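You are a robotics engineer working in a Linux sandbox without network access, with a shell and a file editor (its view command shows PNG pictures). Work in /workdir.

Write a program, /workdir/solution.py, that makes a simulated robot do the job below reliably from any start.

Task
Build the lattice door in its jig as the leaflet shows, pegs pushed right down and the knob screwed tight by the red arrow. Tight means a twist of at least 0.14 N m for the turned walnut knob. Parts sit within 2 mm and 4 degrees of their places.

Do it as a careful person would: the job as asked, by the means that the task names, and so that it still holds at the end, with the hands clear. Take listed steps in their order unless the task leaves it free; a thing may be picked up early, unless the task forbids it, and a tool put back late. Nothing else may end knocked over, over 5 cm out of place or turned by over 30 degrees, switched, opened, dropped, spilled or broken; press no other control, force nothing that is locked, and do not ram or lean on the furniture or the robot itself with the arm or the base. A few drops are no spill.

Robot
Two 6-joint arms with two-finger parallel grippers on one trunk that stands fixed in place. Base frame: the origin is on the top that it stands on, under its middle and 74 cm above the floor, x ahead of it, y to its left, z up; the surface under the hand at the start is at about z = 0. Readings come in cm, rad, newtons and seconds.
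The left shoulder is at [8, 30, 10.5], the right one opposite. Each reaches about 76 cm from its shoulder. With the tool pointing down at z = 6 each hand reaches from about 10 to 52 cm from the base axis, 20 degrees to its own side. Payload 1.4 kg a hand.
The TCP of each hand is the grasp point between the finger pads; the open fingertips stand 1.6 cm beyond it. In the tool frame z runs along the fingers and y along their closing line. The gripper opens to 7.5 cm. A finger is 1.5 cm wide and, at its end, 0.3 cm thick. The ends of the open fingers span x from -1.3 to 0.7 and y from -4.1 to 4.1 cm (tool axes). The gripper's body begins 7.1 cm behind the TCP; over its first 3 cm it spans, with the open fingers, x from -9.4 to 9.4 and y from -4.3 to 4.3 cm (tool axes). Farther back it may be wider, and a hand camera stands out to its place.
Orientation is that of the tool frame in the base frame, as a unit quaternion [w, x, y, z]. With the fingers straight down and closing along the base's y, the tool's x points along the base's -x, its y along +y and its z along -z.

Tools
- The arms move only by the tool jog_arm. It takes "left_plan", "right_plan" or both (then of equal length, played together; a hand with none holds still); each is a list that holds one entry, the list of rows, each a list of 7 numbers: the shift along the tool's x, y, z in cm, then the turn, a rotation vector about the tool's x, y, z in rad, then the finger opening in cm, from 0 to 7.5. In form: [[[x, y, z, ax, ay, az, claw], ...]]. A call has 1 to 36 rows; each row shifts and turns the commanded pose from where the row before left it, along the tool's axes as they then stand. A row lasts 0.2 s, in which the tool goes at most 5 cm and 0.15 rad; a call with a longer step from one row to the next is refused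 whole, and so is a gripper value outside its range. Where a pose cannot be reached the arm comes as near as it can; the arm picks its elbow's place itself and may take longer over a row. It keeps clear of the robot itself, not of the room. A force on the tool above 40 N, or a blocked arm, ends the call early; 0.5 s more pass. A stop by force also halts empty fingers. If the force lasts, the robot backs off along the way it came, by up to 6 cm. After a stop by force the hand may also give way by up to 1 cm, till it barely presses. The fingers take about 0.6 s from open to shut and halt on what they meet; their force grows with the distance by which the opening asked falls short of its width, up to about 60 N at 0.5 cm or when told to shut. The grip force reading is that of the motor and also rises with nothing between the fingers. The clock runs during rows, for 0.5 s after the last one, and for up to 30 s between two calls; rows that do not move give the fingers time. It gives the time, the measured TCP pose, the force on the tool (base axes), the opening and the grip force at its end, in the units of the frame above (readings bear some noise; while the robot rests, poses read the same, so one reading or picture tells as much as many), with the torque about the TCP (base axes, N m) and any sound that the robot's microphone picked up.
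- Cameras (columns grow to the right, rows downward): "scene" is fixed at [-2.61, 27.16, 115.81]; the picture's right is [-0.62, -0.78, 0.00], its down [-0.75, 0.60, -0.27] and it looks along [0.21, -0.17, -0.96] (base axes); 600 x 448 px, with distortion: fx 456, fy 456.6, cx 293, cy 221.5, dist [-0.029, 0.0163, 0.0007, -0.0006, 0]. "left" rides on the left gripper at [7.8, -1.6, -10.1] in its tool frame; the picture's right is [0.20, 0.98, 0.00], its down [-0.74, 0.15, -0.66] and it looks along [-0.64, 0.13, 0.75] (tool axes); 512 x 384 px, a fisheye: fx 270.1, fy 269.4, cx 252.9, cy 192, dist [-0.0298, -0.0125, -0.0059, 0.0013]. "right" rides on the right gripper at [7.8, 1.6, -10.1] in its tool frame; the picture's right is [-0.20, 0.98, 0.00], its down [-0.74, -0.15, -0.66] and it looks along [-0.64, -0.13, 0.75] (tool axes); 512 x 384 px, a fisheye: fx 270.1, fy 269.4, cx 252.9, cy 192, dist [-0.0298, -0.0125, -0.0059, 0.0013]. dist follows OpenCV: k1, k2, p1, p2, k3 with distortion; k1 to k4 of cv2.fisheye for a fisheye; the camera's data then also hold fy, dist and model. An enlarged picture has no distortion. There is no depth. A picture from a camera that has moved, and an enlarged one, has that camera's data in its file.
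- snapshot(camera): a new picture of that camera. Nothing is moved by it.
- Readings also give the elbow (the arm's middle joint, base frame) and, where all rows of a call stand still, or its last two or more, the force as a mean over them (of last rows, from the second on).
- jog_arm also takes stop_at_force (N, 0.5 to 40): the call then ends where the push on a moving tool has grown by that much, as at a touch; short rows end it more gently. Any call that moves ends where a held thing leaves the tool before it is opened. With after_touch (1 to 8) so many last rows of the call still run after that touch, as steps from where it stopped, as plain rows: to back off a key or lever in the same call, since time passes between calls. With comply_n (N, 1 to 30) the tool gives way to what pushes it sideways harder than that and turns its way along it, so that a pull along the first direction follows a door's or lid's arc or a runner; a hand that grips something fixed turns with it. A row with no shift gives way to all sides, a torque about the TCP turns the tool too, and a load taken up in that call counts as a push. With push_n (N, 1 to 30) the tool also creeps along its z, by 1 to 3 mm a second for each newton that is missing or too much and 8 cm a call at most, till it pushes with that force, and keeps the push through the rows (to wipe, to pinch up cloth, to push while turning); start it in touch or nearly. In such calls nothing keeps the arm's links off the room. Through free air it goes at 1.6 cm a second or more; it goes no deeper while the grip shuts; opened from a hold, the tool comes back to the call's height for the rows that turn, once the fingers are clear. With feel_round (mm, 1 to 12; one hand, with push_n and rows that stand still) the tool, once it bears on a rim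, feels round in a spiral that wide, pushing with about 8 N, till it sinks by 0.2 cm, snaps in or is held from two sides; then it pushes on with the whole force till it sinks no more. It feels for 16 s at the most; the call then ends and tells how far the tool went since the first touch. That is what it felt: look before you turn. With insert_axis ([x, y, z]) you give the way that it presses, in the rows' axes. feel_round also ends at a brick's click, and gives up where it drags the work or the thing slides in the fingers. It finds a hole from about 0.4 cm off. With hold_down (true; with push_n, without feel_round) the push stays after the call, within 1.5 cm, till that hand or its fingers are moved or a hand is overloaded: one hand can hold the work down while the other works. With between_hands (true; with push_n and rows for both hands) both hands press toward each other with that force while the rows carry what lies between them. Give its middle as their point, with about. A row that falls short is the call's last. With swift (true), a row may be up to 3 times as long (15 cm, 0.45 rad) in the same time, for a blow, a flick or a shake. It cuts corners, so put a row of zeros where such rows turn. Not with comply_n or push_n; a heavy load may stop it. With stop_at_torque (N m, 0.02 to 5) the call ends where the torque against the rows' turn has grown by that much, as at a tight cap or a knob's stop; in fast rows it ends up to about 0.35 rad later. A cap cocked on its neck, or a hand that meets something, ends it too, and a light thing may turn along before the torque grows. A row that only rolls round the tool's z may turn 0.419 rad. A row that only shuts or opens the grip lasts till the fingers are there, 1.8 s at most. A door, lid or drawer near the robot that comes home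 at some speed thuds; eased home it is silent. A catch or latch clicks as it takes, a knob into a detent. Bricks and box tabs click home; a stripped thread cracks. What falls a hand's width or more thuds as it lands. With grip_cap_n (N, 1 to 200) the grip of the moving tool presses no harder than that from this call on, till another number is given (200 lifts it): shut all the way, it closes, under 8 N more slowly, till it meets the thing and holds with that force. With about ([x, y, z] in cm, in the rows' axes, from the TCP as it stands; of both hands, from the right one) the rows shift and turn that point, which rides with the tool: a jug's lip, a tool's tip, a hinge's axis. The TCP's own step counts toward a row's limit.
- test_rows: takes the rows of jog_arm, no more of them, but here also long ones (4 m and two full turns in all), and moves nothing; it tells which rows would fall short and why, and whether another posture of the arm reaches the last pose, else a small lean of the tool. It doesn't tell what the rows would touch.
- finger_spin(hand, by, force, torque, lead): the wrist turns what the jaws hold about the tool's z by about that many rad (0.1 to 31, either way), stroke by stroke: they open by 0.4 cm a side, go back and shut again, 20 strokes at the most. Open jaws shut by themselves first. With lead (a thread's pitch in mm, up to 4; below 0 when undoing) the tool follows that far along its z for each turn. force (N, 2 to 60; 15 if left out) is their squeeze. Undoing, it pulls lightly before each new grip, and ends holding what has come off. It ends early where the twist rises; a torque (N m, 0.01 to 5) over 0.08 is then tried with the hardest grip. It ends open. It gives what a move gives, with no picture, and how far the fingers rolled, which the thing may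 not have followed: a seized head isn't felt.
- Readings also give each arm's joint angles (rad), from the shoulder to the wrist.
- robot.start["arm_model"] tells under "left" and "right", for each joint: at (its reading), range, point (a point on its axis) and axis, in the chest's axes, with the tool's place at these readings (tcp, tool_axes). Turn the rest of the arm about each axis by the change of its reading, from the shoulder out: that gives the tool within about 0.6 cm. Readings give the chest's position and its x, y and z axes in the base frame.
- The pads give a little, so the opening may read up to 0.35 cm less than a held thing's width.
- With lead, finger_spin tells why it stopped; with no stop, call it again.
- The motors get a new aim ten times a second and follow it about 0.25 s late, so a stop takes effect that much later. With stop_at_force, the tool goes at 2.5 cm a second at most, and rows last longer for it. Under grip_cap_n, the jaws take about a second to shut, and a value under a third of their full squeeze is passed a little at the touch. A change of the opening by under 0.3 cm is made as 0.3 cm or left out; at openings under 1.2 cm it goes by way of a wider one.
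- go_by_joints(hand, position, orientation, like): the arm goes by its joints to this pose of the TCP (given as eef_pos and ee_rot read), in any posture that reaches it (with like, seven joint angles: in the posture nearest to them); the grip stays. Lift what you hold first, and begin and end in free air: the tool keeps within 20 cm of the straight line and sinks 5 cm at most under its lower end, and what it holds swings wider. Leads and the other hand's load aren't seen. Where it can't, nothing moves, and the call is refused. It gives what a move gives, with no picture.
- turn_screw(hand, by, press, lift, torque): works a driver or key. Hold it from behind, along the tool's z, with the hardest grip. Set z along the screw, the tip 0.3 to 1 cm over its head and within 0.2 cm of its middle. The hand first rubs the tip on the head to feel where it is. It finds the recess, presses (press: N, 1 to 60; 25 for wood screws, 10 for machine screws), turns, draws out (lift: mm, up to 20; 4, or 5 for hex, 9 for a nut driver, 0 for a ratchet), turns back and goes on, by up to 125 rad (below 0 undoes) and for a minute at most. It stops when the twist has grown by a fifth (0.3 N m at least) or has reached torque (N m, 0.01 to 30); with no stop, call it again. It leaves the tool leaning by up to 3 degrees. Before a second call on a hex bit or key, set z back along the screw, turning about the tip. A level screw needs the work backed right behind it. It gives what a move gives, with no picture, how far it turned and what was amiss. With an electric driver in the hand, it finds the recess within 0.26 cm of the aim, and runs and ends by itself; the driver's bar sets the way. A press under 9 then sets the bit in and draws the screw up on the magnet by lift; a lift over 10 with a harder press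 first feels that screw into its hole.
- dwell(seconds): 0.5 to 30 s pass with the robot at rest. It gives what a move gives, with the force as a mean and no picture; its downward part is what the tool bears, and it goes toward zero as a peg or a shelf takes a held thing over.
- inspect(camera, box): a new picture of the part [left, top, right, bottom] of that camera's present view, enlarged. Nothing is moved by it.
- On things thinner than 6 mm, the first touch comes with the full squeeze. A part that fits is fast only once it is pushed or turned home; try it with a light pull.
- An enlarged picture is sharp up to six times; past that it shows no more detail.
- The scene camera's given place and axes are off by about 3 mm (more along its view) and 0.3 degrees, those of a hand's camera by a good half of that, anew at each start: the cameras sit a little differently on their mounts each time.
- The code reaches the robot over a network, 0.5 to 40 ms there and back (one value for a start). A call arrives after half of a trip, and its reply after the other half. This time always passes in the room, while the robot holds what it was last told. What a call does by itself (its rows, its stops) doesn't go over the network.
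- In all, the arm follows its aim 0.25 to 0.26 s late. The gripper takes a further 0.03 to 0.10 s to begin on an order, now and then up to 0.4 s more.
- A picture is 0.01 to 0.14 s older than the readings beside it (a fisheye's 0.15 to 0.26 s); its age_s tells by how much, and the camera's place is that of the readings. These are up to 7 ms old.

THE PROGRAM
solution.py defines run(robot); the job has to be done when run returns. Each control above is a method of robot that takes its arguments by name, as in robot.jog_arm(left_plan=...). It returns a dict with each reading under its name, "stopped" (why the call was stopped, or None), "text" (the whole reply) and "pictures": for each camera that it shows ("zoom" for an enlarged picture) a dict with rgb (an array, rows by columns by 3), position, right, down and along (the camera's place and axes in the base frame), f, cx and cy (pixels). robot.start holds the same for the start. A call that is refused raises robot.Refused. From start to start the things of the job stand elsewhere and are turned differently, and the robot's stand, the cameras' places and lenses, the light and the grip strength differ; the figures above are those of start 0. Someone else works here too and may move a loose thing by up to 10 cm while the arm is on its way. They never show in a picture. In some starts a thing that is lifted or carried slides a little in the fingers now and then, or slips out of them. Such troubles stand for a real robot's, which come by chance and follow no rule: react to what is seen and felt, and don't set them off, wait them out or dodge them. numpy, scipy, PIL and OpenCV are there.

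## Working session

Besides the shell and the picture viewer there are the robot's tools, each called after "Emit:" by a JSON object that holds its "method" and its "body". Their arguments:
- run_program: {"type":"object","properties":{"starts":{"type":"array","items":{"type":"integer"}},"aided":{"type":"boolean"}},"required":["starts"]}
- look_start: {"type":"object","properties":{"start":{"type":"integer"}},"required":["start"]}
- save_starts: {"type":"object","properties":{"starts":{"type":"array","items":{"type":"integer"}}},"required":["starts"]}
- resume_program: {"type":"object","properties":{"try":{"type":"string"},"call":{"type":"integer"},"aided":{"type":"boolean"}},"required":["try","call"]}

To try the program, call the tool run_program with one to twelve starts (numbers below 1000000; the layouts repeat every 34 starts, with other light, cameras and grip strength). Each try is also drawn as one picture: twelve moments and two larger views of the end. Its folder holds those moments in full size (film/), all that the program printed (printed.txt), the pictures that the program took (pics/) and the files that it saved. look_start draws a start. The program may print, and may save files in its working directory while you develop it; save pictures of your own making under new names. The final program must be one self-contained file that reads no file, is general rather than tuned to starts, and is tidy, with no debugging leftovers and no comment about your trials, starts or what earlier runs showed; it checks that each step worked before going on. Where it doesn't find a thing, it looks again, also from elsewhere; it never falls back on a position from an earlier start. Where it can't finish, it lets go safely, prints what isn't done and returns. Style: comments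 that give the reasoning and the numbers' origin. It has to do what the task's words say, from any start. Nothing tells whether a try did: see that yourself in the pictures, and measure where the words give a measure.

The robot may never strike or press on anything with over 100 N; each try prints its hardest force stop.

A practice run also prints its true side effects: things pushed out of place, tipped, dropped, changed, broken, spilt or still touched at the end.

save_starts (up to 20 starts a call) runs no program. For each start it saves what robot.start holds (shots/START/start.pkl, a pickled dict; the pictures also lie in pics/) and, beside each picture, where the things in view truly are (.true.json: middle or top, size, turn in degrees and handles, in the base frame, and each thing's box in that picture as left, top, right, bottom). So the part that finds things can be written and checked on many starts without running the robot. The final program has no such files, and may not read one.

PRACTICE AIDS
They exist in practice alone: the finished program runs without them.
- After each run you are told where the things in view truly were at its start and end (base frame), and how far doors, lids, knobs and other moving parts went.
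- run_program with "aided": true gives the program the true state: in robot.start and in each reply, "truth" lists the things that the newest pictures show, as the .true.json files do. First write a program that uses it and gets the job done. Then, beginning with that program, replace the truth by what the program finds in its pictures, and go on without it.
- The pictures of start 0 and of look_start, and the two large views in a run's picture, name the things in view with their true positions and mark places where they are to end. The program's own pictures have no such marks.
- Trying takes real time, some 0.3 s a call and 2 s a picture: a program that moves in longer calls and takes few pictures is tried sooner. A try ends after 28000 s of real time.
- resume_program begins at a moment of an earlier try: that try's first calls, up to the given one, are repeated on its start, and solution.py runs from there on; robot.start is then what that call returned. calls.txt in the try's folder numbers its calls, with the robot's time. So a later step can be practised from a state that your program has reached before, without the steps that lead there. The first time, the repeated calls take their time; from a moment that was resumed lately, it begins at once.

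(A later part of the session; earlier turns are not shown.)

```bash
cd /workdir; cat parts/00_head.py parts/10_shapes.py parts/15_things.py
```

```text
"""Build the lattice door in its jig.

The arms' readings are degrees off and the joints of the door have about half a millimetre of play, so the
work is guided by sight: models of the jig and of the parts are fitted to the edges in enlarged pictures.
The jig tells where a hand truly is, the fit of a held part tells how it sits in the fingers, and the hand
is moved till the part stands over its place. Lengths are in cm, angles in rad; a pose is a 4 x 4 matrix.
"""
import collections
import itertools
import math

import cv2
import numpy as np
from scipy.linalg import block_diag
from scipy.spatial import ConvexHull
from scipy.spatial.distance import cdist
from scipy.spatial.transform import Rotation

# ---------------------------------------------------------------------------------------------- geometry

X, Y, Z = np.eye(3)


def unit(v):
    return v / (np.linalg.norm(v, axis=-1, keepdims=True) + 1e-12)


def rot(vector):
    return cv2.Rodrigues(np.asarray(vector, float))[0]


def rotvec(matrix):
    return Rotation.from_matrix(matrix).as_rotvec()


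def swung(a, b):
    """The shortest turn from one direction to another."""
    return rot(unit(np.cross(a, b)) * math.atan2(np.linalg.norm(np.cross(a, b)), a @ b))


def pose(place=(0, 0, 0), axes=None):
    result = np.eye(4)
    result[:3, 3] = place
    if axes is not None:
        result[:3, :3] = axes
    return result


def turned(vector):
    return pose(axes=rot(vector))


def inv(a):
    return pose(-a[:3, :3].T @ a[:3, 3], a[:3, :3].T)


def apply(a, points):
    return np.asarray(points, float) @ a[:3, :3].T + a[:3, 3]


def shifted(a, by):
    return pose(by) @ a


def twist(six):
    """A small motion, given as three shifts and three turns, as a pose."""
    return pose(six[:3], rot(six[3:]))


def untwist(a):
    return np.concatenate([a[:3, 3], rotvec(a[:3, :3])])


def spread(frame, deviations):
    """The covariance of a twist that has these standard deviations in a frame, as seen outside that frame."""
    axes = frame[:3, :3]
    carry = np.block([[axes, np.cross(frame[:3, 3], axes.T).T], [0 * axes, axes]]) * deviations
    return carry @ carry.T


def blend(a, b, share):
    """The pose that lies this share of the straight way from a to b."""
    axes = a[:3, :3] @ rot(share * rotvec(a[:3, :3].T @ b[:3, :3]))
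    return pose(a[:3, 3] + share * (b[:3, 3] - a[:3, 3]), axes)


def gap(a, b):
    """The distance and the angle between two poses."""
    cosine = (np.sum(a[:3, :3] * b[:3, :3]) - 1) / 2
    return float(np.linalg.norm(a[:3, 3] - b[:3, 3])), math.acos(min(1.0, max(-1.0, cosine)))


def line(start, end, step):
    """Poses along the straight way, at most a step (and 0.04 rad for each cm of it) apart."""
    distance, angle = gap(start, end)
    count = max(1, math.ceil(max(distance / step, angle / min(0.13, 0.04 * step + 0.01))))
    return [blend(start, end, (k + 1) / count) for k in range(count)]


def heading(vector):
    return math.atan2(vector[1], vector[0])


def wrap(angle):
    return (angle + math.pi) % (2 * math.pi) - math.pi


# ------------------------------------------------------------------------------------------------ shapes

MAT, BLACK, BLUE, PLY, BEECH, CHERRY, WALNUT, MAPLE, WHITE, BRASS, OTHER = range(11)


class Block:
    """A convex piece of one material: its corners, its faces' planes and its edges."""

    def __init__(self, corners, material):
        hull = ConvexHull(corners)
        self.corners, self.material = hull.points[hull.vertices], material
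        self.planes = hull.equations[np.unique(np.round(hull.equations, 5) + 0.0, axis=0, return_index=True)[1]]
        self.edges = []
        for i, (triangle, beside) in enumerate(zip(hull.simplices, hull.neighbors)):
            for k, j in enumerate(beside):
                one, other = hull.equations[i, :3], hull.equations[j, :3]
                if j > i and one @ other < 0.99999:
                    self.edges.append((*hull.points[np.delete(triangle, k)], one, other))

    def depth(self, points):
        """How far points lie inside (negative outside)."""
        return -(points @ self.planes[:, :3].T + self.planes[:, 3]).max(axis=-1)


def box(xs, ys, zs, material):
    return Block(list(itertools.product(xs, ys, zs)), material)


def lathe(profile, material, at=(0, 0)):
    """A round piece about an upright axis, from (radius, height) pairs."""
    angles = np.arange(24) * math.pi / 12
    return Block([(at[0] + r * math.cos(a), at[1] + r * math.sin(a), z) for r, z in profile for a in angles], material)


def ring(x, y, z, radius):
    angles = np.arange(13) * math.pi / 6
    radius *= 1.025  # the middles of the twelve chords then lie on the circle
    return [(x + radius * math.cos(a), y + radius * math.sin(a), z) for a in angles]


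class Shape:
    """A rigid union of blocks, with sample points along the edges that show and along marks on top faces."""

    def __init__(self, blocks, marks=(), spacing=0.3):
        self.blocks = blocks
        corners = np.vstack([b.corners for b in blocks])
        self.low, self.high = corners.min(axis=0), corners.max(axis=0)
        self.radius = np.linalg.norm(corners, axis=1).max()
        most = max(len(b.planes) for b in blocks)
        self.planes = np.array([np.resize(b.planes, (most, 4)) for b in blocks])
        lines = [(*edge, b.material) for b in blocks for edge in b.edges]
        lines += [(np.array(a), np.array(b), Z, Z, OTHER) for mark in marks for a, b in zip(mark, mark[1:])]
        rows = []
        for a, b, one, other, material in lines:
            length = np.linalg.norm(b - a)
            count = max(math.ceil(length / spacing), 2 if length > 0.35 else 1)
            for share in (np.arange(count) + 0.5) / count:
                rows.append([*(a + share * (b - a)), *(b - a) / count, *one, *other, material])
        rows = np.array(rows)
        points, one, other = rows[:, :3], rows[:, 6:9], rows[:, 9:12]
        # An edge that lies within the union, or on a face that runs on into the next block, does not show.
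        covered = [self.depth(points + 0.01 * (a - 0.5 * b)) > 0 for a, b in ((one, other), (other, one))]
        hollow = self.depth(points + 0.01 * (one + other)) > 0
        mark = rows[:, 12] == OTHER
        keep = mark | ~(covered[0] | covered[1]) | (hollow & (covered[0] != covered[1]))
        self.rows, self.hollow = rows[keep], (hollow | mark)[keep]
        self.hollow_face = np.where(covered[0][:, None], other, one)[keep]
        self.smooth = (np.sum(one * other, axis=1) > 0.5)[keep] & ~self.hollow

    def depth(self, points):
        return -(points @ self.planes[..., :3].transpose(0, 2, 1) + self.planes[:, None, :, 3]).max(axis=2).min(axis=0)

    def hides(self, eye, points, margin):
        """Which points (in the shape's frame) lie behind the shape, grown by a margin, as seen from eye."""
        rays = points - eye
        with np.errstate(divide="ignore", invalid="ignore"):
            a, b = (self.low - margin - eye) / rays, (self.high + margin - eye) / rays
            hidden = np.maximum(np.minimum(a, b).max(axis=1), 0) < np.minimum(np.maximum(a, b).min(axis=1), 1)
            if hidden.any():
                slope = self.planes[..., :3] @ rays[hidden].T
                cross = (margin - self.planes[..., 3] - self.planes[..., :3] @ eye)[..., None] / slope
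                enter, leave = np.where(slope < 0, cross, 0).max(axis=1), np.where(slope >= 0, cross, 1).min(axis=1)
                hidden[hidden] = (np.maximum(enter, 0) < np.minimum(leave, 1)).any(axis=0)
        return hidden


# ------------------------------------------------------------------------------- the jig and the parts
# All sizes were measured in enlarged pictures of the things themselves.

BOARD = 1.2  # the jig's board, on which the door lies
STOP_X, STOP_Y = 9.935, 12.435  # inner faces of the jig's corner stops
ARROW = [(-10.3, 0, BOARD), (-12.11, 1.21, BOARD), (-12.11, -1.21, BOARD), (-10.3, 0, BOARD)]
CORNERS = list(itertools.product((-1, 1), repeat=2))
STUD = np.array([0, -0.2, 1.2])  # the middle of the knob's stud, which stands a little outward on its stile


def jig_shape():
    blocks = [box((-12.5, 12.5), (-15, 15), (0, BOARD), PLY),
              box((-6.936, 6.936), (-9.44, 9.44), (BOARD, BOARD + 0.39), BLUE)]
    for a, b in CORNERS:
        for xs, ys in (((-3.99, 0.856), (0, 0.856)), ((0, 0.856), (-3.99, 0))):
            blocks.append(box(a * np.add(STOP_X, xs), b * np.add(STOP_Y, ys), (BOARD, BOARD + 0.54), BEECH))
    return Shape(blocks, [ARROW] + [ring(a * 11.41, b * 13.92, BOARD, 0.4) for a, b in CORNERS], spacing=0.53)


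def teeth(half_length, notches, width):
    """The stretches of a part's length that are left between its notches."""
    ends = [-half_length] + [x + side * width / 2 for x in notches for side in (-1, 1)] + [half_length]
    return list(zip(ends[::2], ends[1::2]))


def member_shape(half_length, lap_side, notches, studded=False, d=(2.635, 1.3, 0.8, 0.56, 0.6, 0.43, 1.3, 0.3, 0.4)):
    """A stile (its end laps below, lap_side -1) or a rail (laps above), with blind notches toward +y."""
    lap, half_width, half_height, notch, deep, hole, inset, stud, floor = d
    shoulder, back = half_length - lap, half_width - deep
    width, height = (-half_width, half_width), (-half_height, half_height)
    blocks = [box((-shoulder, shoulder), (-half_width, back), height, CHERRY),
              box((-shoulder, shoulder), (back, half_width), (-half_height, -floor), CHERRY)]
    blocks += [box(xs, (back, half_width), (-floor, half_height), CHERRY) for xs in teeth(shoulder, notches, notch)]
    blocks += [box((end * shoulder, end * half_length), width, (0, lap_side * half_height), CHERRY) for end in (-1, 1)]
    if studded:
        blocks.append(lathe([(stud, half_height), (stud, 1.5), (stud - 0.1, 1.6)], BRASS, STUD))
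    top = max(0, lap_side * half_height)
    return Shape(blocks, [ring(end * (half_length - inset), 0, top, hole) for end in (-1, 1)])


def bar_shape(half_length, notch_side, notches, d=(0.25, 0.6, 0.56, -0.02)):
    """A lattice bar, halved from above (notch_side 1) or from below (-1) where the other bars cross it."""
    half_width, half_height, notch, floor = d
    width = (-half_width, half_width)
    blocks = [box((-half_length, half_length), width, (notch_side * floor, -notch_side * half_height), MAPLE)]
    blocks += [box(xs, width, (notch_side * floor, notch_side * half_height), MAPLE)
               for xs in teeth(half_length, notches, notch)]
    return Shape(blocks)


def brace_shape(d=(3.15, 0.2, 0.6, 0.2)):
    """A corner brace, both ends pointed at a right angle."""
    half_length, half_width, half_height, point = d
    return Shape([Block([(a * (half_length - point * abs(b)), b * half_width, c * half_height)
                         for a, c in CORNERS for b in (-1, 0, 1)], WALNUT)], spacing=0.2)


def peg_shape(d=(0.4, 1.4, 0.1, 0.14)):
    radius, half, ease, rise = d
    return Shape([lathe([(radius - ease, -half), (radius, rise - half), (radius, half - rise), (radius - ease, half)],
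                        WALNUT)], spacing=0.15)


def knob_shape():
    return Shape([lathe([(0.91, -1.25), (0.91, -0.98), (0.7, -0.34)], WALNUT),
                  lathe([(0.7, -0.34), (1.4, 0.2), (1.4, 1.07), (1.28, 1.25)], WALNUT)], spacing=0.2)


def tray_shape(d=(11.16, 13.46, 0.9, -2.6, 10.52, 1.2, 1.92, 1.22, 6.6, 3.59, 6.8, 0.66, 0.58, 0.44)):
    """The parts board with its block for pegs and its low combs."""
    x, y, top, near, far, side, high, comb, long, inner, outer, slot, slit, hole = d
    blocks = [box((-x, x), (-y, y), (0, top), PLY), box((near, far), (-12 - side, -12 + side), (top, high), BEECH)]
    for rows, middle, spans in (((long,), 6, teeth(7.2, (-6, -3, 0, 3, 6), slot)),
                                ((inner, outer), -6.1, teeth(2.8, (-1.6, 1.6), slit))):
        blocks += [box((a * row - 0.5, a * row + 0.5), np.add(middle, ys), (top, comb), BEECH)
                   for row in rows for a in (-1, 1) for ys in spans]
    return Shape(blocks, [ring(at, -12, high, hole) for at in (-1, 2.3, 5.6, 8.9)], spacing=0.53)


JIG, TRAY = jig_shape(), tray_shape()

DOWN = np.diag([-1.0, 1, -1])  # the tool's axes with the fingers straight down
TIP_CORNERS = np.array([(0.7, 0, 1.6), (-0.45, 0, 1.6)])
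# The tool's pose in a part's frame, and the width between the pads. A grip that comes askew squares the part up
# as it shuts, and so turns into another grip (after).
Grip = collections.namedtuple("Grip", "cost tool width after", defaults=(None,))
LEANS = np.arange(-0.8, 0.61, 0.2)  # below 0 the camera goes down; beyond these, it or the palm meets the bench


def fingers_at(lean, x, floor, flip=0):
    """The tool pointing down but for a lean, its lowest tip corner at the floor and its pads' middle over x."""
    axes = rot(flip * math.pi * Z) @ DOWN @ rot(lean * Y)
    corners, pad = TIP_CORNERS @ axes.T, axes @ (0, 0, 1.1)
    return pose((x - pad[0], -pad[1], floor - corners[:, 2].min()), axes)


class Kind:
    """A kind of part: its shape, the poses in which it looks the same (twins), and the ways to hold it, each
    of which stands for its twins too. A long part lies along its x and a round one along its z; +z is up in
    the door."""

    def __init__(self, name, shape, half, turns=1, reversible=False):
        self.name, self.shape, self.half = name, shape, np.array(half)
        self.material, self.round = shape.blocks[0].material, turns > 2
        self.twins = np.array([turned(2 * math.pi * k / turns * Z) @ turned(end * math.pi * X)
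                               for k in range(turns) for end in range(1 + reversible)])
        faces, flips = range(2 if reversible else 4), range(3 - turns)
        # The ways in which it can lie along a heading. On its side, the knob's slim foot sinks by 0.33 rad.
        if self.round:
            rests = [turned(angle * Y) for angle in ((0, math.pi / 2) if reversible else (0, 1.24, -1.24, math.pi))]
        else:
            rests = [turned(flip * math.pi * Z) @ turned(face * math.pi / 2 * X) for flip in flips for face in faces]
        corners = np.vstack([block.corners for block in shape.blocks if block.material != BRASS])
        self.rests = [shifted(rest, -apply(rest, corners)[:, 2].min() * Z) for rest in rests]
        self.grips = sorted(self.round_grips() if self.round else self.long_grips(faces, flips), key=lambda grip: grip.cost)
        self.last_resorts = [] if self.round else list(self.awkward_grips(faces, flips))
        r = self.half.min()
        self.spheres = np.array([(*place, r) for place in itertools.product(
            *(np.linspace(r - h, h - r, math.ceil((h - r) / max(r, 0.4) / 0.7) + 1) for h in self.half))])

    def section(self, face):
        """With this face up: the turn that brings it there, the half width and height, and the height for the
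        fingertips, which stay 0.2 cm above the underside if they can."""
        width, height = self.half[1:][::-1 if face % 2 else 1]
        return turned(face * math.pi / 2 * X), width, height, max(0.2 - height, height - 1.05) if height > 0.3 else 0.03 - height

    def long_grips(self, faces, flips):
        """Across any face, anywhere short of the ends."""
        for face, flip, share, lean in itertools.product(faces, flips, np.linspace(-0.7, 0.7, 13 if self.half[0] > 5 else 7), LEANS):
            turn, width, _, floor = self.section(face)
            # The camera sees only what lies ahead of the fingers, so it is better to have a little more there.
            cost = 3 * abs(lean) + 3 * abs(share + 0.1 * (2 * flip - 1))
            yield Grip(cost, turn @ fingers_at(lean, share * self.half[0], floor, flip), 2 * width)

    def awkward_grips(self, faces, flips):
        """For a part that lies far off or close beside something, and only to bring it elsewhere: a bar by its very
        end, a brace from end to end, or any part with the hand canted about it, one fingertip near the ground."""
        for face, flip, lean in itertools.product(faces, flips, LEANS):
            turn, width, height, floor = self.section(face)
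            if self.half[0] < 3.5:
                for aside in (-0.2, 0, 0.2, 0.4):
                    tool = turned(math.pi / 2 * Z) @ fingers_at(lean, aside, floor)
                    yield Grip(3 + 3 * abs(lean) + abs(aside), turn @ tool, 2 * self.half[0] - 0.1)
            elif self.half[1] < 0.3:
                for x in (0.8 - self.half[0], self.half[0] - 0.8):
                    yield Grip(3 + 3 * abs(lean), turn @ fingers_at(lean, x, floor, flip), 2 * width)
            for share, cant in itertools.product((-0.7, -0.35, 0, 0.35, 0.7), (-0.6, -0.4, -0.2, 0.2, 0.4, 0.6)):
                askew = 2 * width * math.cos(cant) + 0.8 * abs(math.sin(cant))
                tips = max(floor, 0.03 - height + (askew / 2 + 0.9) * abs(math.sin(cant)))
                if tips < height - 0.4:
                    square = fingers_at(lean, share * self.half[0], 0, flip)
                    tool = pose((0, (height - tips) * math.tan(cant) / 2, tips), rot(cant * X)) @ square
                    cost = 3 + 3 * math.hypot(lean, 1.3 * cant) + abs(share)
                    yield Grip(cost, turn @ tool, askew, Grip(cost, turn @ shifted(square, tips * Z), 2 * width))

    def round_grips(self):
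        """By the upper end: from above, and from the side for a part that lies. Taken with a lean of 0.84 rad to
        one side, it stands when the hand leans by 0.73 rad to the other."""
        radius, height = self.half[1:]
        for lean in LEANS[1:]:
            yield Grip(3 * abs(lean), fingers_at(lean, 0, height - 1.05), 2 * radius)
        for flip, lean in itertools.product((0, 1), np.arange(-0.84, 0.6, 0.14)):
            tool = fingers_at(lean, 0.55 - height, max(0.03 - radius, -0.8), flip)
            yield Grip(1 + 3 * abs(lean), turned(math.pi / 2 * Y) @ tool, 2 * radius)

    def rest_of(self, where):
        """The rest that has the same side up as this pose."""
        return max(self.rests, key=lambda rest: ((rest @ self.twins)[:, 2, :3] @ where[2, :3]).max())

    def turns_left(self, where):
        """How many quarter turns a pose is from upright."""
        return round(math.acos(np.clip((where @ self.twins)[:, 2, 2].max(), -1, 1)) / (math.pi / 2))


STUDDED = Kind("studded stile", member_shape(12.35, -1, (-5, 0, 5), True), (12.35, 1.3, 0.8))
PLAIN = Kind("plain stile", member_shape(12.35, -1, (-5, 0, 5)), (12.35, 1.3, 0.8))
RAIL = Kind("rail", member_shape(9.85, 1, (-2.5, 2.5)), (9.85, 1.3, 0.8))
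LONG = Kind("long bar", bar_shape(10.3, 1, (-5, 0, 5)), (10.3, 0.25, 0.6), 2)
SHORT = Kind("short bar", bar_shape(7.8, -1, (-2.5, 2.5)), (7.8, 0.25, 0.6), 2)
BRACE = Kind("brace", brace_shape(), (3.15, 0.2, 0.6), 2, True)
PEG = Kind("peg", peg_shape(), (0.4, 0.4, 1.4), 24, True)
KNOB = Kind("knob", knob_shape(), (1.4, 1.4, 1.25), 24)
KINDS = [STUDDED, PLAIN, RAIL, LONG, SHORT, BRACE, PEG, KNOB]


class Slot:
    """A part's place in the jig's frame. Each guide (slot, x, y, axes) names an earlier part that it has to
    meet at that point, along those axes."""

    def __init__(self, kind, x, y, height, yaw=0.0, guides=()):
        self.kind, self.pose, self.guides = kind, pose((x, y, BOARD + height), rot(yaw * math.pi * Z)), guides


def leaflet():
    """The leaflet's steps, each a list of slots whose order is free. The red arrow lies toward -x."""
    stiles = {a: Slot(kind, a * 8.55, 0, 0.8, a / 2) for a, kind in ((-1, STUDDED), (1, PLAIN))}
    rails = {b: Slot(RAIL, 0, b * 11.05, 0.8, (b + 1) / 2, [(stiles[a], a * 8.55, b * 11.05, "xy") for a in stiles])
             for b in (-1, 1)}
    pegs = [Slot(PEG, a * 8.55, b * 11.05, 1.4, 0, [(rails[b], a * 8.55, b * 11.05, "xy")]) for a, b in CORNERS]
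    longs = {a: Slot(LONG, a * 2.5, 0, 1.0, 0.5, [(rails[b], a * 2.5, b * 10, "xy") for b in rails]) for a in (-1, 1)}
    shorts = {b: Slot(SHORT, 0, b * 5, 1.0, 0, [(stiles[a], a * 7.5, b * 5, "xy") for a in stiles]
                      + [(longs[a], a * 2.5, b * 5, "xy") for a in longs]) for b in (0, -1, 1)}
    braces = [Slot(BRACE, a * 5, b * 7.5, 1.0, -a * b / 4,
                   [(longs[a], a * 2.75, b * 9.75, "x"), (rails[b], a * 2.75, b * 9.75, "y"),
                    (stiles[a], a * 7.25, b * 5.25, "x"), (shorts[b], a * 7.25, b * 5.25, "y")]) for a, b in CORNERS]
    knob = Slot(KNOB, STUD[1] - 8.55, 0, 2.85, 0, [(stiles[-1], -8.55, 0, "xy")])
    return [[stiles[-1]], [stiles[1]], list(rails.values()), pegs, list(longs.values()), list(shorts.values()),
            braces, [knob]]


STEPS = leaflet()
```

```bash
cd /workdir; cat parts/20_vision.py parts/30_arm.py | head -c 29500
```

```text
# ------------------------------------------------------------------------------------------------ vision

# Materials as log(R/G), log(G/B) with their scatter, and the range of log(G) about that of lit plywood.
# Adding 14 to the 8-bit values undoes the toe of the sRGB curve, so that shade leaves these ratios alone.
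COLOURS = np.array([
    (-0.048, 0.028, 0.030, -1.40, -0.10),  # mat
    (0.040, 0.050, 0.040, -2.50, -0.80),  # black
    (-0.138, -0.057, 0.030, -0.70, 0.40),  # blue
    (0.163, 0.329, 0.040, -0.90, 0.35),  # plywood
    (0.273, 0.426, 0.045, -1.00, 0.30),  # beech
    (0.515, 0.415, 0.055, -1.40, -0.10),  # cherry
    (0.305, 0.230, 0.055, -2.00, -0.50),  # walnut
    (0.110, 0.205, 0.035, -0.60, 0.60),  # maple
    (0.028, 0.056, 0.030, -0.50, 0.80),  # white
    (0.220, 0.850, 0.120, -1.60, 0.50),  # brass
], np.float32)
# Side faces take on the colour of what lies beside them, so each material may partly pass for some others.
KIN = np.eye(OTHER + 1, dtype=np.float32)
KIN[MAPLE, [PLY, BEECH, WHITE]] = 0.35, 0.35, 0.5
KIN[WALNUT, [CHERRY, BLACK]] = 0.45, 0.25
KIN[CHERRY, WALNUT] = 0.3


def chroma(rgb):
    return np.log(rgb + np.float32(14)) @ np.array([[1, 0, 0], [-1, 1, 1], [0, -1, 0]], np.float32)


class Palette:
    """Tells materials apart for one camera, whose cast and gain are taken from the jig's plywood and panel."""

    def __init__(self):
        self.offset, self.gain, self.doubt = np.array([0, 0, math.log(150)], np.float32), 1.0, 2.0

    def learn(self, plywood, panel):
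        plywood, panel = chroma(plywood), chroma(panel)
        span = COLOURS[PLY, :2] - COLOURS[BLUE, :2]
        self.gain = float((plywood - panel)[:2] @ span / (span @ span))
        middle = (plywood + panel)[:2] / 2 - self.gain * (COLOURS[PLY, :2] + COLOURS[BLUE, :2]) / 2
        self.offset, self.doubt = np.array([*middle, plywood[2]], np.float32), 1.0

    def shares(self, rgb):
        """The likelihood of each material, along a new last axis."""
        c = (chroma(rgb) - self.offset)[..., None]
        hue = (c[..., 0, :] / self.gain - COLOURS[:, 0]) ** 2 + (c[..., 1, :] / self.gain - COLOURS[:, 1]) ** 2
        light = np.maximum(np.maximum(COLOURS[:, 3] - c[..., 2, :], c[..., 2, :] - COLOURS[:, 4]), 0)
        misfit = (hue / COLOURS[:, 2] ** 2 + (light / 0.12) ** 2) / self.doubt ** 2
        weight = (1 + misfit / 8) ** -5
        weight = np.concatenate([weight, np.full_like(weight[..., :1], 0.002)], axis=-1)
        return weight / weight.sum(axis=-1, keepdims=True)


def shaded(eye, points, balls):
    """Which points lie behind one of these spheres as seen from an eye."""
    rays, hidden = points - eye, np.zeros(len(points), bool)
    lengths = np.linalg.norm(rays, axis=1)
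    for ball, radius in zip(balls[:, :3] - eye, balls[:, 3]):
        ahead = np.clip(rays @ ball / lengths, 0, lengths)
        hidden |= (ball @ ball + ahead * (ahead - 2 * rays @ ball / lengths) < radius ** 2) & (ahead > 0)
    return hidden


class View:
    """A picture without distortion, the pose of its camera, and the bodies of the robot that block it."""

    def __init__(self, picture, camera, palette, blockers=()):
        self.rgb, self.f = picture["rgb"], picture["f"]
        self.centre = np.array([picture["cx"], picture["cy"]])
        self.camera, self.palette, self.blockers = camera, palette, list(blockers)
        self.size, self.balls = np.array(self.rgb.shape[1::-1]), np.zeros((0, 4))

    def project(self, points):
        local = apply(inv(self.camera), points)
        return self.centre + self.f * local[..., :2] / np.maximum(local[..., 2:], 0.1)

    def inside(self, pixels, border=2):
        return np.all((pixels >= border) & (pixels <= self.size - 1 - border), axis=-1)

    def rays(self, pixels):
        flat = (np.asarray(pixels, float) - self.centre) / self.f
        return unit(flat @ self.camera[:3, :2].T + self.camera[:3, 2])

    def on_level(self, pixels, height):
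        rays = self.rays(pixels)
        return self.camera[:3, 3] + rays * ((height - self.camera[2, 3]) / np.minimum(rays[..., 2:], -0.02))

    def hidden(self, points, bodies=()):
        """Which points are behind one of the bodies, each a (shape, pose, margin), or behind the robot."""
        hidden = shaded(self.camera[:3, 3], points, self.balls)
        for shape, where, margin in itertools.chain(bodies, self.blockers):
            back = inv(where)
            hidden |= shape.hides(apply(back, self.camera[:3, 3]), apply(back, points), margin)
        return hidden

    def colours(self, pixels, blur=0.0):
        image = cv2.GaussianBlur(self.rgb, (0, 0), blur) if blur else self.rgb
        grid = np.ascontiguousarray(pixels, np.float32)
        return cv2.remap(image.astype(np.float32), grid, None, cv2.INTER_LINEAR, borderMode=cv2.BORDER_REPLICATE)


class Trace:
    """The edge samples of some bodies that show in one view, and how they slide across themselves in the
    picture when all the bodies move by a small twist in a given frame."""

    def __init__(self, view, bodies, frame, others):
        eye, found = view.camera[:3, 3], []
        for number, (shape, where) in enumerate(bodies):
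            rows = shape.rows
            sight = unit(apply(inv(where), eye) - rows[:, :3])
            one, other = np.sum(rows[:, 6:9] * sight, axis=1), np.sum(rows[:, 9:12] * sight, axis=1)
            outline = ((one > 0) != (other > 0)) & ~shape.hollow
            # A crease beside a face that is seen almost edge-on merges with the outline next to it.
            crease = np.where(shape.hollow, np.sum(shape.hollow_face * sight, axis=1), np.minimum(one, other)) > 0.08
            shows = outline | (crease & ~shape.smooth)
            rows, axes = rows[shows], where[:3, :3].T
            found.append(np.column_stack([apply(where, rows[:, :3]), rows[:, 3:6] @ axes,
                                          (rows[:, 6:9] + rows[:, 9:12]) @ axes, rows[:, 12], outline[shows],
                                          np.full(len(rows), number), np.flatnonzero(shows)]))
        found = np.vstack(found)
        found = found[view.inside(view.project(found[:, :3]), 3)]
        found = found[~view.hidden(found[:, :3], [(shape, where, -0.01) for shape, where in bodies] + list(others))]
        self.view, self.points, self.pixels = view, found[:, :3], view.project(found[:, :3])
        self.material, self.body, self.row = (found[:, k].astype(int) for k in (9, 11, 12))
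        self.outline = found[:, 10] > 0
        along = (view.project(self.points + 0.01 * found[:, 3:6]) - self.pixels) * 100
        self.length = np.linalg.norm(along, axis=1)
        self.weight = np.minimum(self.length / 4, 1)  # samples less than 4 px apart tell the same thing
        self.along = unit(along)
        across = self.along[:, ::-1] * [1, -1]
        local = apply(inv(view.camera), self.points)
        push = np.column_stack([across, -np.sum(across * local[:, :2], axis=1) / local[:, 2]]) * view.f / local[:, 2:]
        push = push @ view.camera[:3, :3].T
        outward = np.where(np.sum(push * found[:, 6:9], axis=1) < 0, -1.0, 1.0)[:, None]
        self.across, push = across * outward, push * outward @ frame[:3, :3]
        self.slide = np.hstack([push, np.cross(apply(inv(frame), self.points), push)])

    def read(self, stride, reach):
        """Along each sample's normal, from -reach to reach strides: the size of the colour step, and a
        response from 0 to 1 that tells how much the place looks like this edge of this material."""
        steps = np.arange(-reach - 2, reach + 3) * stride
        sideways = self.along * np.clip(self.length / 4, 0.5, 1.5 * stride)[:, None]
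        grid = self.pixels[:, None] + steps[:, None] * self.across[:, None]
        grid = np.vstack([grid - sideways[:, None], grid, grid + sideways[:, None]])
        colour = self.view.colours(grid, 0.5 * stride if stride > 1 else 0).reshape(3, -1, len(steps), 3).mean(axis=0)
        own = (self.view.palette.shares(colour) @ KIN[self.material, :, None])[..., 0]
        within, beyond = own[:, :-4], own[:, 4:]
        self.step = np.linalg.norm(colour[:, 3:-1] - colour[:, 1:-3], axis=2)
        contrast = self.step / (colour[:, 2:-2].mean(axis=2) + 30)
        edge = contrast ** 2 / (contrast ** 2 + 0.12 ** 2)
        crest = self.step / (cv2.dilate(self.step, np.ones((1, 3))) + 1e-6)
        edge *= crest ** 2
        fits = np.where(self.outline[:, None], within * (1 - 0.5 * beyond), 0.8 * np.sqrt(within * beyond))
        fits[self.material == OTHER] = 0.7
        self.response = edge * (0.15 + 0.85 * fits)


class Fit:
    """The result of match: the motion found, its covariance, and how well the edges then agree."""

    def __init__(self, motion, covariance=None, score=0.0, support=0.0, traces=()):
        self.motion, self.covariance, self.score, self.support, self.traces = motion, covariance, score, support, traces
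        self.sound = score > 0.16 + 4 / (support + 1)  # few samples agree by chance more easily


def search(slide, response, weight, mean, covariance, rng):
    """The twist that puts the most samples on edges: a cross-entropy search, then a sweep along each main
    axis, since the few samples that fix a long part along its length count little in the search."""
    count, width = response.shape
    start = np.arange(count) * width
    root = np.linalg.cholesky(covariance)
    slide, weighted = (slide @ root).astype(np.float32), (response * weight[:, None]).astype(np.float32)
    centre = np.linalg.solve(root, mean)

    def merit(tries, table):
        index = np.clip(tries.astype(np.float32) @ slide.T + width / 2, 0, width - 1).astype(np.int32)
        return table.ravel()[index + start].sum(axis=1) - 0.15 * np.sum((tries - centre) ** 2, axis=1)

    best, spread = np.zeros(6), np.eye(6)
    for blur in (1.6, 1.3, 1.0, 0.8):
        table = cv2.GaussianBlur(weighted, (9, 1), blur) * blur
        tries = np.vstack([np.zeros(6), best, best + rng.standard_normal((300, 6)) @ spread.T])
        elite = tries[np.argsort(-merit(tries, table))[:20]]
        best = elite[0]
        spread = np.linalg.cholesky((elite - best).T @ (elite - best) / len(elite) + 1e-4 * np.eye(6))
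    for axis in np.tile(np.linalg.eigh(slide.T @ slide)[1].T[::-1], (2, 1)):
        tries = best + np.linspace(-1, 1, 41)[:, None] ** 3 * 3 * axis
        best = tries[np.argmax(merit(tries, table))]
    return root @ best


def polish(traces, reach, mean, covariance, start):
    """Robust least squares on the nearest edge crests, found to a fraction of a pixel. Blur makes dark things
    look slimmer and bright ones stouter, so a seventh unknown lets the whole outline swell."""
    slide, step, response, weight, outline = (np.concatenate([getattr(t, name) for t in traces])
                                              for name in ("slide", "step", "response", "weight", "outline"))
    left, here, right = step[:, :-2], step[:, 1:-1], step[:, 2:]
    crests = np.arange(1 - reach, reach) + 0.5 * (left - right) / np.minimum(left - 2 * here + right, -1e-6)
    strength = np.where((here >= left) & (here > right), response[:, 1:-1], 0)
    slide, mean, found = np.column_stack([slide, outline]), np.append(mean, 0), np.append(start, 0)
    prior, each = block_diag(np.linalg.inv(covariance), 1 / 0.3 ** 2), np.arange(len(slide))
    for width in (1.5, 1.2, 0.9, 0.7, 0.6, 0.6):
        pull = strength * np.exp(-0.5 * ((crests - (slide @ found)[:, None]) / width) ** 2)
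        nearest = pull.argmax(axis=1)
        # A good crest is true to 0.4 px; twice that allows for errors that do not average out along an edge.
        trust = weight * pull[each, nearest] / 0.8 ** 2
        information = slide.T @ (trust[:, None] * slide) + prior
        found = np.linalg.solve(information, slide.T @ (trust * crests[each, nearest]) + prior @ mean)
    agreed = (strength * np.exp(-0.5 * (crests - (slide @ found)[:, None]) ** 2)).max(axis=1)
    for trace, share in zip(traces, np.split(agreed, np.cumsum([len(t.weight) for t in traces])[:-1])):
        trace.agreed = share
    for trace, b in zip(traces, np.split(crests[each, nearest] - slide @ found, np.cumsum([len(t.weight) for t in traces])[:-1])): trace.miss, trace.swell = b, found[6]  #DBG
    return found[:6], np.linalg.inv(information)[:6, :6], float(agreed @ weight), float(weight.sum())


def match(views, bodies, frame, doubt, others=()):
    """Find the common motion of the bodies, each a (shape, pose), that lays their edges on those in the
    views. doubt holds the standard deviations (or the covariance) of that motion's twist in the given frame."""
    prior = np.diag(np.square(doubt)) if np.ndim(doubt) == 1 else doubt
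    rng, total, window, result = np.random.default_rng(0), np.eye(4), prior, Fit(np.eye(4))
    settled = 0
    for _ in range(7):
        motion = frame @ total @ inv(frame)
        moved = [(shape, motion @ where) for shape, where in bodies]
        traces = [t for t in (Trace(view, moved, frame @ total, others) for view in views) if len(t.weight)]
        if sum(len(t.weight) for t in traces) < 6:
            return Fit(np.eye(4))
        slide = np.vstack([t.slide for t in traces])
        scatter = np.percentile(np.sqrt(np.sum(slide @ window * slide, axis=1)), 85)
        stride, mean = max(1.0, scatter / 5), -untwist(total)
        reach = 4 if settled else int(np.clip(3 * scatter / stride + 2, 5, 15))
        for trace in traces:
            trace.read(stride, reach)
        six = np.zeros(6)
        if not settled:
            six = search(slide / stride, np.vstack([t.response for t in traces]),
                         np.concatenate([t.weight for t in traces]), mean if window is prior else six, window, rng)
        if stride > 1:
            # What is left to search is about a stride across the edges, and no more than before along them.
            left = np.linalg.inv(slide.T @ slide / len(slide) / (0.9 * stride) ** 2 + np.linalg.inv(window))
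            total, window = total @ twist(six), (left + left.T) / 2
            continue
        six, covariance, agreed, weight = polish(traces, reach, mean, prior, six)
        total = total @ twist(six)
        result = Fit(frame @ total @ inv(frame), covariance, agreed / weight, weight, traces)
        settled += 1
        if np.abs(slide @ six).max() < 1.0 or settled > 2:
            break
        window = 0.01 * window if scatter > 0.5 else window
    return result


# ---------------------------------------------------------------------------------------------- the arms

# Joint ranges and link lengths are those of robot.start["arm_model"], for an arm that stands straight up.
LOW = np.array([-2.58, -1.536, 0.035, -1.536, -1.536, -2.059])
HIGH = np.array([2.58, 2.059, 3.054, 1.536, 1.536, 2.059])
UPPER_ARM, FOREARM, FOREARM_BEND, WRIST = 26.4, math.hypot(6, 24.5), math.atan2(6, 24.5), 7.4
HAND = np.array([4.4, 0, 16.63])
STIFFNESS = np.array([80, 80, 80, 10, 10, 10])  # N m for each rad that a joint is kept from its aim, as the readings show
FOLDED = np.array([0, -0.5, 2.05, 1.4, 0, 0])  # the hand drawn in, 16 cm above the bench


def forward(base, q):
    """The tool's pose at these joint angles, and the place and the axis of each joint."""
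    out, side = np.array([math.cos(q[0]), math.sin(q[0]), 0]), np.array([-math.sin(q[0]), math.cos(q[0]), 0])
    pitches = np.array([q[1], q[1] + q[2] - FOREARM_BEND, q[1] + q[2] + q[3]])
    links = np.outer(np.sin(pitches), out) + np.outer(np.cos(pitches), Z)
    places = np.cumsum([base, 2 * out, UPPER_ARM * links[0], FOREARM * links[1], WRIST * links[2], 0 * Z], axis=0)
    front = math.cos(pitches[2]) * out - math.sin(pitches[2]) * Z
    axes = np.column_stack([front, side, links[2]]) @ rot(q[4] * X) @ rot(q[5] * Z)
    return pose(places[5] + axes @ HAND, axes), places, np.array([Z, side, side, side, front, axes[:, 2]])


def inverse(base, tool):
    """The joint angles for a pose of the tool, whatever their ranges; None beyond the links' reach."""
    x, y, z = (tool[:3, 3] - tool[:3, :3] @ HAND - base).tolist()
    (ax, bx, cx), (ay, by, cy), (_, _, cz) = tool[:3, :3].tolist()
    turn = math.atan2(y, x)
    c, s = math.cos(turn), math.sin(turn)
    pitch = math.atan2(c * cx + s * cy, cz) % (2 * math.pi)
    r, z = math.hypot(x, y) - 2 - WRIST * math.sin(pitch), z - WRIST * math.cos(pitch)
    cosine = (r * r + z * z - UPPER_ARM ** 2 - FOREARM ** 2) / (2 * UPPER_ARM * FOREARM)
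    if abs(cosine) > 1:
        return None
    bend = math.acos(cosine)
    shoulder = math.atan2(r, z) - math.atan2(FOREARM * math.sin(bend), UPPER_ARM + FOREARM * cosine)
    elbow = bend + FOREARM_BEND
    return np.array([turn, shoulder, elbow, pitch - shoulder - elbow, math.asin(min(1, max(-1, s * cx - c * cy))),
                     math.atan2(c * ay - s * ax, c * by - s * bx)])


def folded(q):
    return np.array([q[0], *FOLDED[1:5], q[5]])


def lifted(q, by):
    return q - by * np.eye(6)[1]


def slack(q):
    """How far joint angles are from the ends of their ranges, or the elbow from stretched (0.1 for each cm)."""
    if q is None:
        return -1.0
    return min((q - LOW).min(), (HIGH - q).min(), 5.16 * (math.cos(0.08) - math.cos((q[2] - FOREARM_BEND) / 2)))


# Sections of a finger from its tip up: z, back x, front x, and its inner and outer y from the pad's plane.
FINGER = np.array([(1.6, -0.39, 0.7, 0, 0.29), (-1.0, -3.16, 0.66, 0.064, 0.77),
                   (-3.5, -5.8, 0.75, 0.15, 1.8), (-5.3, -9.6, 0.8, 0.3, 2.7), (-7.0, -9.6, 0.8, 0.3, 2.7)])


def finger_shape(side, pieces, spacing):
    return Shape([Block([(x, side * y, z) for z, *xs, inner, outer in FINGER[k:k + 2] for x in xs
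                         for y in (inner, outer)], BLACK) for k in range(pieces)], spacing=spacing)


def finger_spheres():
    spheres = []
    for z in (1.45, 1.05, 0.55, -0.05, -0.8, -1.7, -2.8, -4.2, -6.0):
        back, front, inner, outer = (np.interp(-z, -FINGER[:, 0], FINGER[:, k]) for k in range(1, 5))
        r = (outer - inner) / 2
        count = math.ceil((front - back) / max(0.45, 1.8 * r))
        spheres += [(x, inner + r, z, r) for x in np.linspace(back + r, front - r, count)]
    return np.array(spheres)


FINGER_SPHERES = finger_spheres()
FINGER_TIPS = {side: finger_shape(side, 1, 0.2) for side in (1, -1)}
FINGERS = {side: finger_shape(side, 4, 50) for side in (1, -1)}
# The plate that carries the fingers, the motor behind it, and the camera on its stick, all with some room.
PALM_SPHERES = np.array([(x, y, -7.5, 1.7) for x in np.linspace(-8.5, -0.4, 5) for y in np.linspace(-3.2, 3.2, 4)]
                        + [(-4.4, 0, z, 3.7) for z in (-10.5, -13.5, -16.5)] + [(-8.5, 0, -9.8, 2)]
                        + [(x, 0, -11.5, 1.7) for x in (0, 2, 4, 6)] + [(8.5, y, -10.8, 2.1) for y in (-1.7, 1.7)])
PALM = Shape([box((-9.8, 0.9), (-4.5, 4.5), (-8.7, -6.2), BLACK), box((-7.6, -1.2), (-3.2, 3.2), (-22, -8.7), BLACK)],
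             spacing=50)


def link_spheres(places, axes):
    """Spheres along the upper arm, the forearm, which starts 6 cm above the elbow, and the wrist with its motor."""
    _, shoulder, elbow, wrist, hand, _ = places
    knee = elbow + 6 * unit(rot((FOREARM_BEND - math.pi / 2) * axes[1]) @ (wrist - elbow))
    centres = [np.linspace(shoulder, elbow, 6)[3:], np.linspace(knee, wrist, 7), hand, hand - 5.5 * axes[4]]
    return np.column_stack([np.vstack(centres), [5.5, 5.5, 6] + [5] * 7 + [4.5, 4.2]])


# What makes the true pose differ from the readings, with standard deviations: offsets of the six joints,
# their sag under the hand's weight, their backlash, a shift of the base, a twist of the tool on its wrist,
# and a last twist for what all these miss, which holds only nearby. The sag is always downward.
ERRORS = np.array([0.04, 0.012, 0.015, 0.035, 0.03, 0.04] + [0.005] * 6 + [0.0008] * 6 + [2, 2, 0.7]
                  + [0.1] * 3 + [0.003] * 3 + [0.09] * 3 + [0.004] * 3)
LAG = np.array([0.5, 0.5, 0.8, 0.02, 0.02, 0.02])  # the most by which friction keeps the tool from its aim
SAG = np.array([0] * 7 + [-0.004, -0.004, -0.005, -0.003] + [0] * 22)


class Trouble(Exception):
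    """A step did not work out; the job looks again and tries anew."""


def reading_pose(reply, name):
    return pose(reply[name + "_eef_pos"], Rotation.from_quat(np.roll(reply[name + "_ee_rot"], -1)).as_matrix())


def camera_pose(picture):
    axes = np.column_stack([picture["right"], picture["down"], picture["along"]])
    return pose(picture["position"], Rotation.from_matrix(axes).as_matrix())


def carried(where, spheres):
    return np.column_stack([apply(where, spheres[:, :3]), spheres[:, 3]])


def raised(tool, by):
    """The tool drawn back along its pads, as steeply as can be."""
    return shifted(tool, by * unit(Z - tool[2, 1] * tool[:3, 1]))


def hand_spheres(opening):
    finger = FINGER_SPHERES + [0, opening / 2, 0, 0]
    return np.vstack([finger, finger * [1, -1, 1, 1], PALM_SPHERES])


class Arm:
    """One arm: what it was told, what it reads, and a Kalman filter's belief of where it truly is.
    While it holds a part, load is the part's kind and hold its pose in the tool's frame."""

    def __init__(self, robot, name):
        self.robot, self.name, self.side = robot, name, 1 if name == "left" else -1
        self.base = np.array([6, 30 * self.side, 10.5])
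        self.errors, self.covariance = SAG.copy(), np.diag(ERRORS ** 2)
        self.read = self.aim = reading_pose(robot.start, name)
        self.q, self.flank, self.lag = inverse(self.base, self.read), np.zeros(6), np.zeros(6)
        self.opening = self.width = min(robot.start[name + "_width"], 7.5)
        self.lens = robot.start["pictures"][name]
        self.mount = self.given_mount = inv(self.read) @ camera_pose(self.lens)
        self.palette, self.reply = Palette(), robot.start
        self.load = self.hold = None
        self.astray = False  # whether its aim may differ from the robot's
        self.verdicts, self.refusals = {}, []  # what test_rows said of postures near the robot's body

    # ---- where the arm truly is

    def model(self, q):
        """The tool's true pose at these readings, and how its twist depends on the errors."""
        tool, places, axes = forward(self.base, q)
        levers = np.cross(axes, apply(tool, (-4, 0, -9)) - places)[:, 2] / [30, 30, 30, 10, 10, 10]
        bends = np.hstack([np.eye(6), np.diag(levers), np.diag(self.flank)])
        joints, base, fixed, local = np.split(self.errors, [18, 21, 27])
        tool, places, axes = forward(self.base + base, q + bends @ joints)
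        tool = tool @ twist(fixed + local)
        back = np.kron(np.eye(2), tool[:3, :3].T)
        moves = back @ np.hstack([np.cross(axes, tool[:3, 3] - places), axes]).T
        return tool, np.hstack([moves @ bends, back[:, :3], np.eye(6), np.eye(6)])

    @property
    def tool(self):
        return self.model(self.q)[0]

    @property
    def foot(self):
        return self.base + self.errors[18:21]

    def reach(self, goal, spare=0.06):
        """Roughly the readings for a true pose, if the joints have that much to spare there; else None."""
        q = inverse(self.foot, goal)
        return None if q is None or slack(q - self.errors[:6]) < spare else q - self.errors[:6]

    def aim_for(self, goal):
        """The reading at which the tool is truly at the goal, or as near as a joint at its limit allows."""
        q = self.reach(goal, -0.05)
        for _ in range(2):
            if slack(q) > -0.05:
                q = inverse(self.base, forward(self.base, q)[0] @ inv(self.model(q)[0]) @ goal)
        if slack(q) <= -0.05:
            raise Trouble(f"the {self.name} hand cannot reach its goal")
        return forward(self.base, np.clip(q, LOW + 0.005, HIGH - 0.005))[0]

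    def note(self, read):
        """Take in a new reading; the local error fades with the way that the tool has gone."""
        distance, angle = gap(read, self.read)
        keep = np.ones(len(ERRORS))
        keep[-6:] = math.exp(-(distance + 20 * angle) / 12)
        self.errors = self.errors * keep
        self.covariance = self.covariance * np.outer(keep, keep) + np.diag(ERRORS ** 2 * (1 - keep ** 2))
        q = inverse(self.base, read)
        if q is not None:
            self.flank = np.clip(self.flank + (q - self.q) / 0.003, -1, 1)
            self.q = q
        self.read = read

    def correct(self, motion, noise):
        """Correct the belief by the motion that takes known things to where they seem to be. noise is the
        covariance of that motion in the tool's frame. Returns what is left of the motion."""
        tool, slope = self.model(self.q)
        gain = self.covariance @ slope.T @ np.linalg.inv(slope @ self.covariance @ slope.T + noise)
        self.errors = self.errors + gain @ untwist(inv(tool) @ inv(motion) @ tool)
        self.covariance = self.covariance - gain @ slope @ self.covariance
        self.covariance = (self.covariance + self.covariance.T) / 2
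        return self.tool @ inv(tool) @ motion

    def locate(self, views, bodies, others=(), unsure=0):
        """Correct the belief from views, all taken here, of bodies whose places are known, or known but for
        the covariance unsure (in the tool's frame). The fit's motion is what is left for the bodies."""
        tool, slope = self.model(self.q)
        prior = slope @ self.covariance @ slope.T + unsure
        fit = match(views, bodies, tool, 2 * prior + np.diag([0.05] * 3 + [0.002] * 3) ** 2, others)
        if not fit.sound:
            return None
        fit.motion = self.correct(fit.motion, unsure + fit.covariance + np.diag([0.003] * 3 + [0.0002] * 3) ** 2)
        for view in views:
            view.camera, view.blockers[:3] = self.tool @ self.mount, self.bodies()
        return fit

    def spheres(self, q, opening=None, loaded=True):
        """Spheres that fill the arm and its load at these readings."""
        tool, places, axes = forward(self.foot, q + self.errors[:6])
        spheres = [carried(tool, hand_spheres(self.width if opening is None else opening)), link_spheres(places, axes)]
        if loaded and self.load:
            spheres.append(carried(tool @ self.hold, self.load.spheres))
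        return np.vstack(spheres)

    def trunk(self, q):
        """Spheres along the base and the upper arm, as they block the arm's own view."""
        places = forward(self.foot, q + self.errors[:6])[1]
        centres = np.vstack([self.foot - np.outer((8.5, 5.5, 2.5), Z), np.linspace(places[1], places[2], 8)])
        return np.column_stack([centres, [4.2] * 3 + [5, 5] + [4.4] * 5 + [6]])

    def bodies(self):
        """The hand as it blocks a view."""
        tool = self.tool
        return [(FINGERS[side], tool @ pose(side * self.width / 2 * Y), 0.12) for side in (1, -1)] + [(PALM, tool, 0.5)]

    # ---- moving

    def took(self, reply):
        """Take in a call's reply. Where the call ended early or fell short, the aim is about where the tool is."""
        self.reply, self.width = reply, reply[self.name + "_width"]
        self.note(reading_pose(reply, self.name))
        if reply["stopped"]:
            log("  STOP", self.name, reply["stopped"][:200])  #DBG
        if "out of reach" in reply["text"]: log("  SHORT", self.name, self.q, reply["text"].split("out of reach")[1].splitlines()[0][34:160])  #DBG
        if reply["stopped"] or "out of reach" in reply["text"]:
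            self.aim, self.astray = self.read, True
        return reply

    def check(self, reply):
        if self.took(reply)["stopped"]:
            raise Trouble(f"the {self.name} arm was stopped: {reply['stopped']}")
        if self.load and self.width < 0.15:
            raise Trouble(f"the {self.load.name} has slipped out")

    def play(self, aims=(), opening=None, rest=1, **options):
        """Send one row for each aim, and then rows that stand still."""
        self.opening = float(np.clip(self.opening if opening is None else opening, 0, 7.5))
        aims = list(aims)
        aims += [aims[-1] if aims else self.aim] * rest
        for first in range(0, len(aims), 36):
            some = aims[first:first + 36]
            rows = [untwist(inv(a) @ b).tolist() + [self.opening] for a, b in zip([self.aim] + some, some)]
            reply = self.robot.jog_arm(**{self.name + "_plan": [rows]}, **options)
            self.aim = some[-1]
            self.check(reply)

    def move(self, goal, step=1.0):
        """Take the tool to a true pose along a straight line, a step (cm) in each row."""
        self.play(line(self.aim, self.aim_for(goal), step))

    def rise(self, by):
        """Draw the tool out; at the end of its reach, nearer to the base as well, or else by the shoulder."""
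        goal, inward = raised(self.tool, by), unit((self.foot - self.tool[:3, 3]) * [1, 1, 0])
        ways = (shifted(goal, k * inward) for k in sorted(np.arange(-6, 6.1, 0.5), key=abs))
        way = next((way for way in ways if self.reach(way, 0.02) is not None), None)
        self.move(self.model(lifted(self.q, by / 30))[0] if way is None else way)

    def glide(self, goals, pushes=None, **options):
        """Go through true poses, a row for each, with the aim ahead of the tool by the lag of the joints. Each
        may have a push (a point of the tool, a force), for which the joints are wound up like springs."""
        aims = [pose(aim[:3, 3] + self.lag[:3], rot(self.lag[3:]) @ aim[:3, :3]) for aim in map(self.aim_for, goals)]
        for 
```

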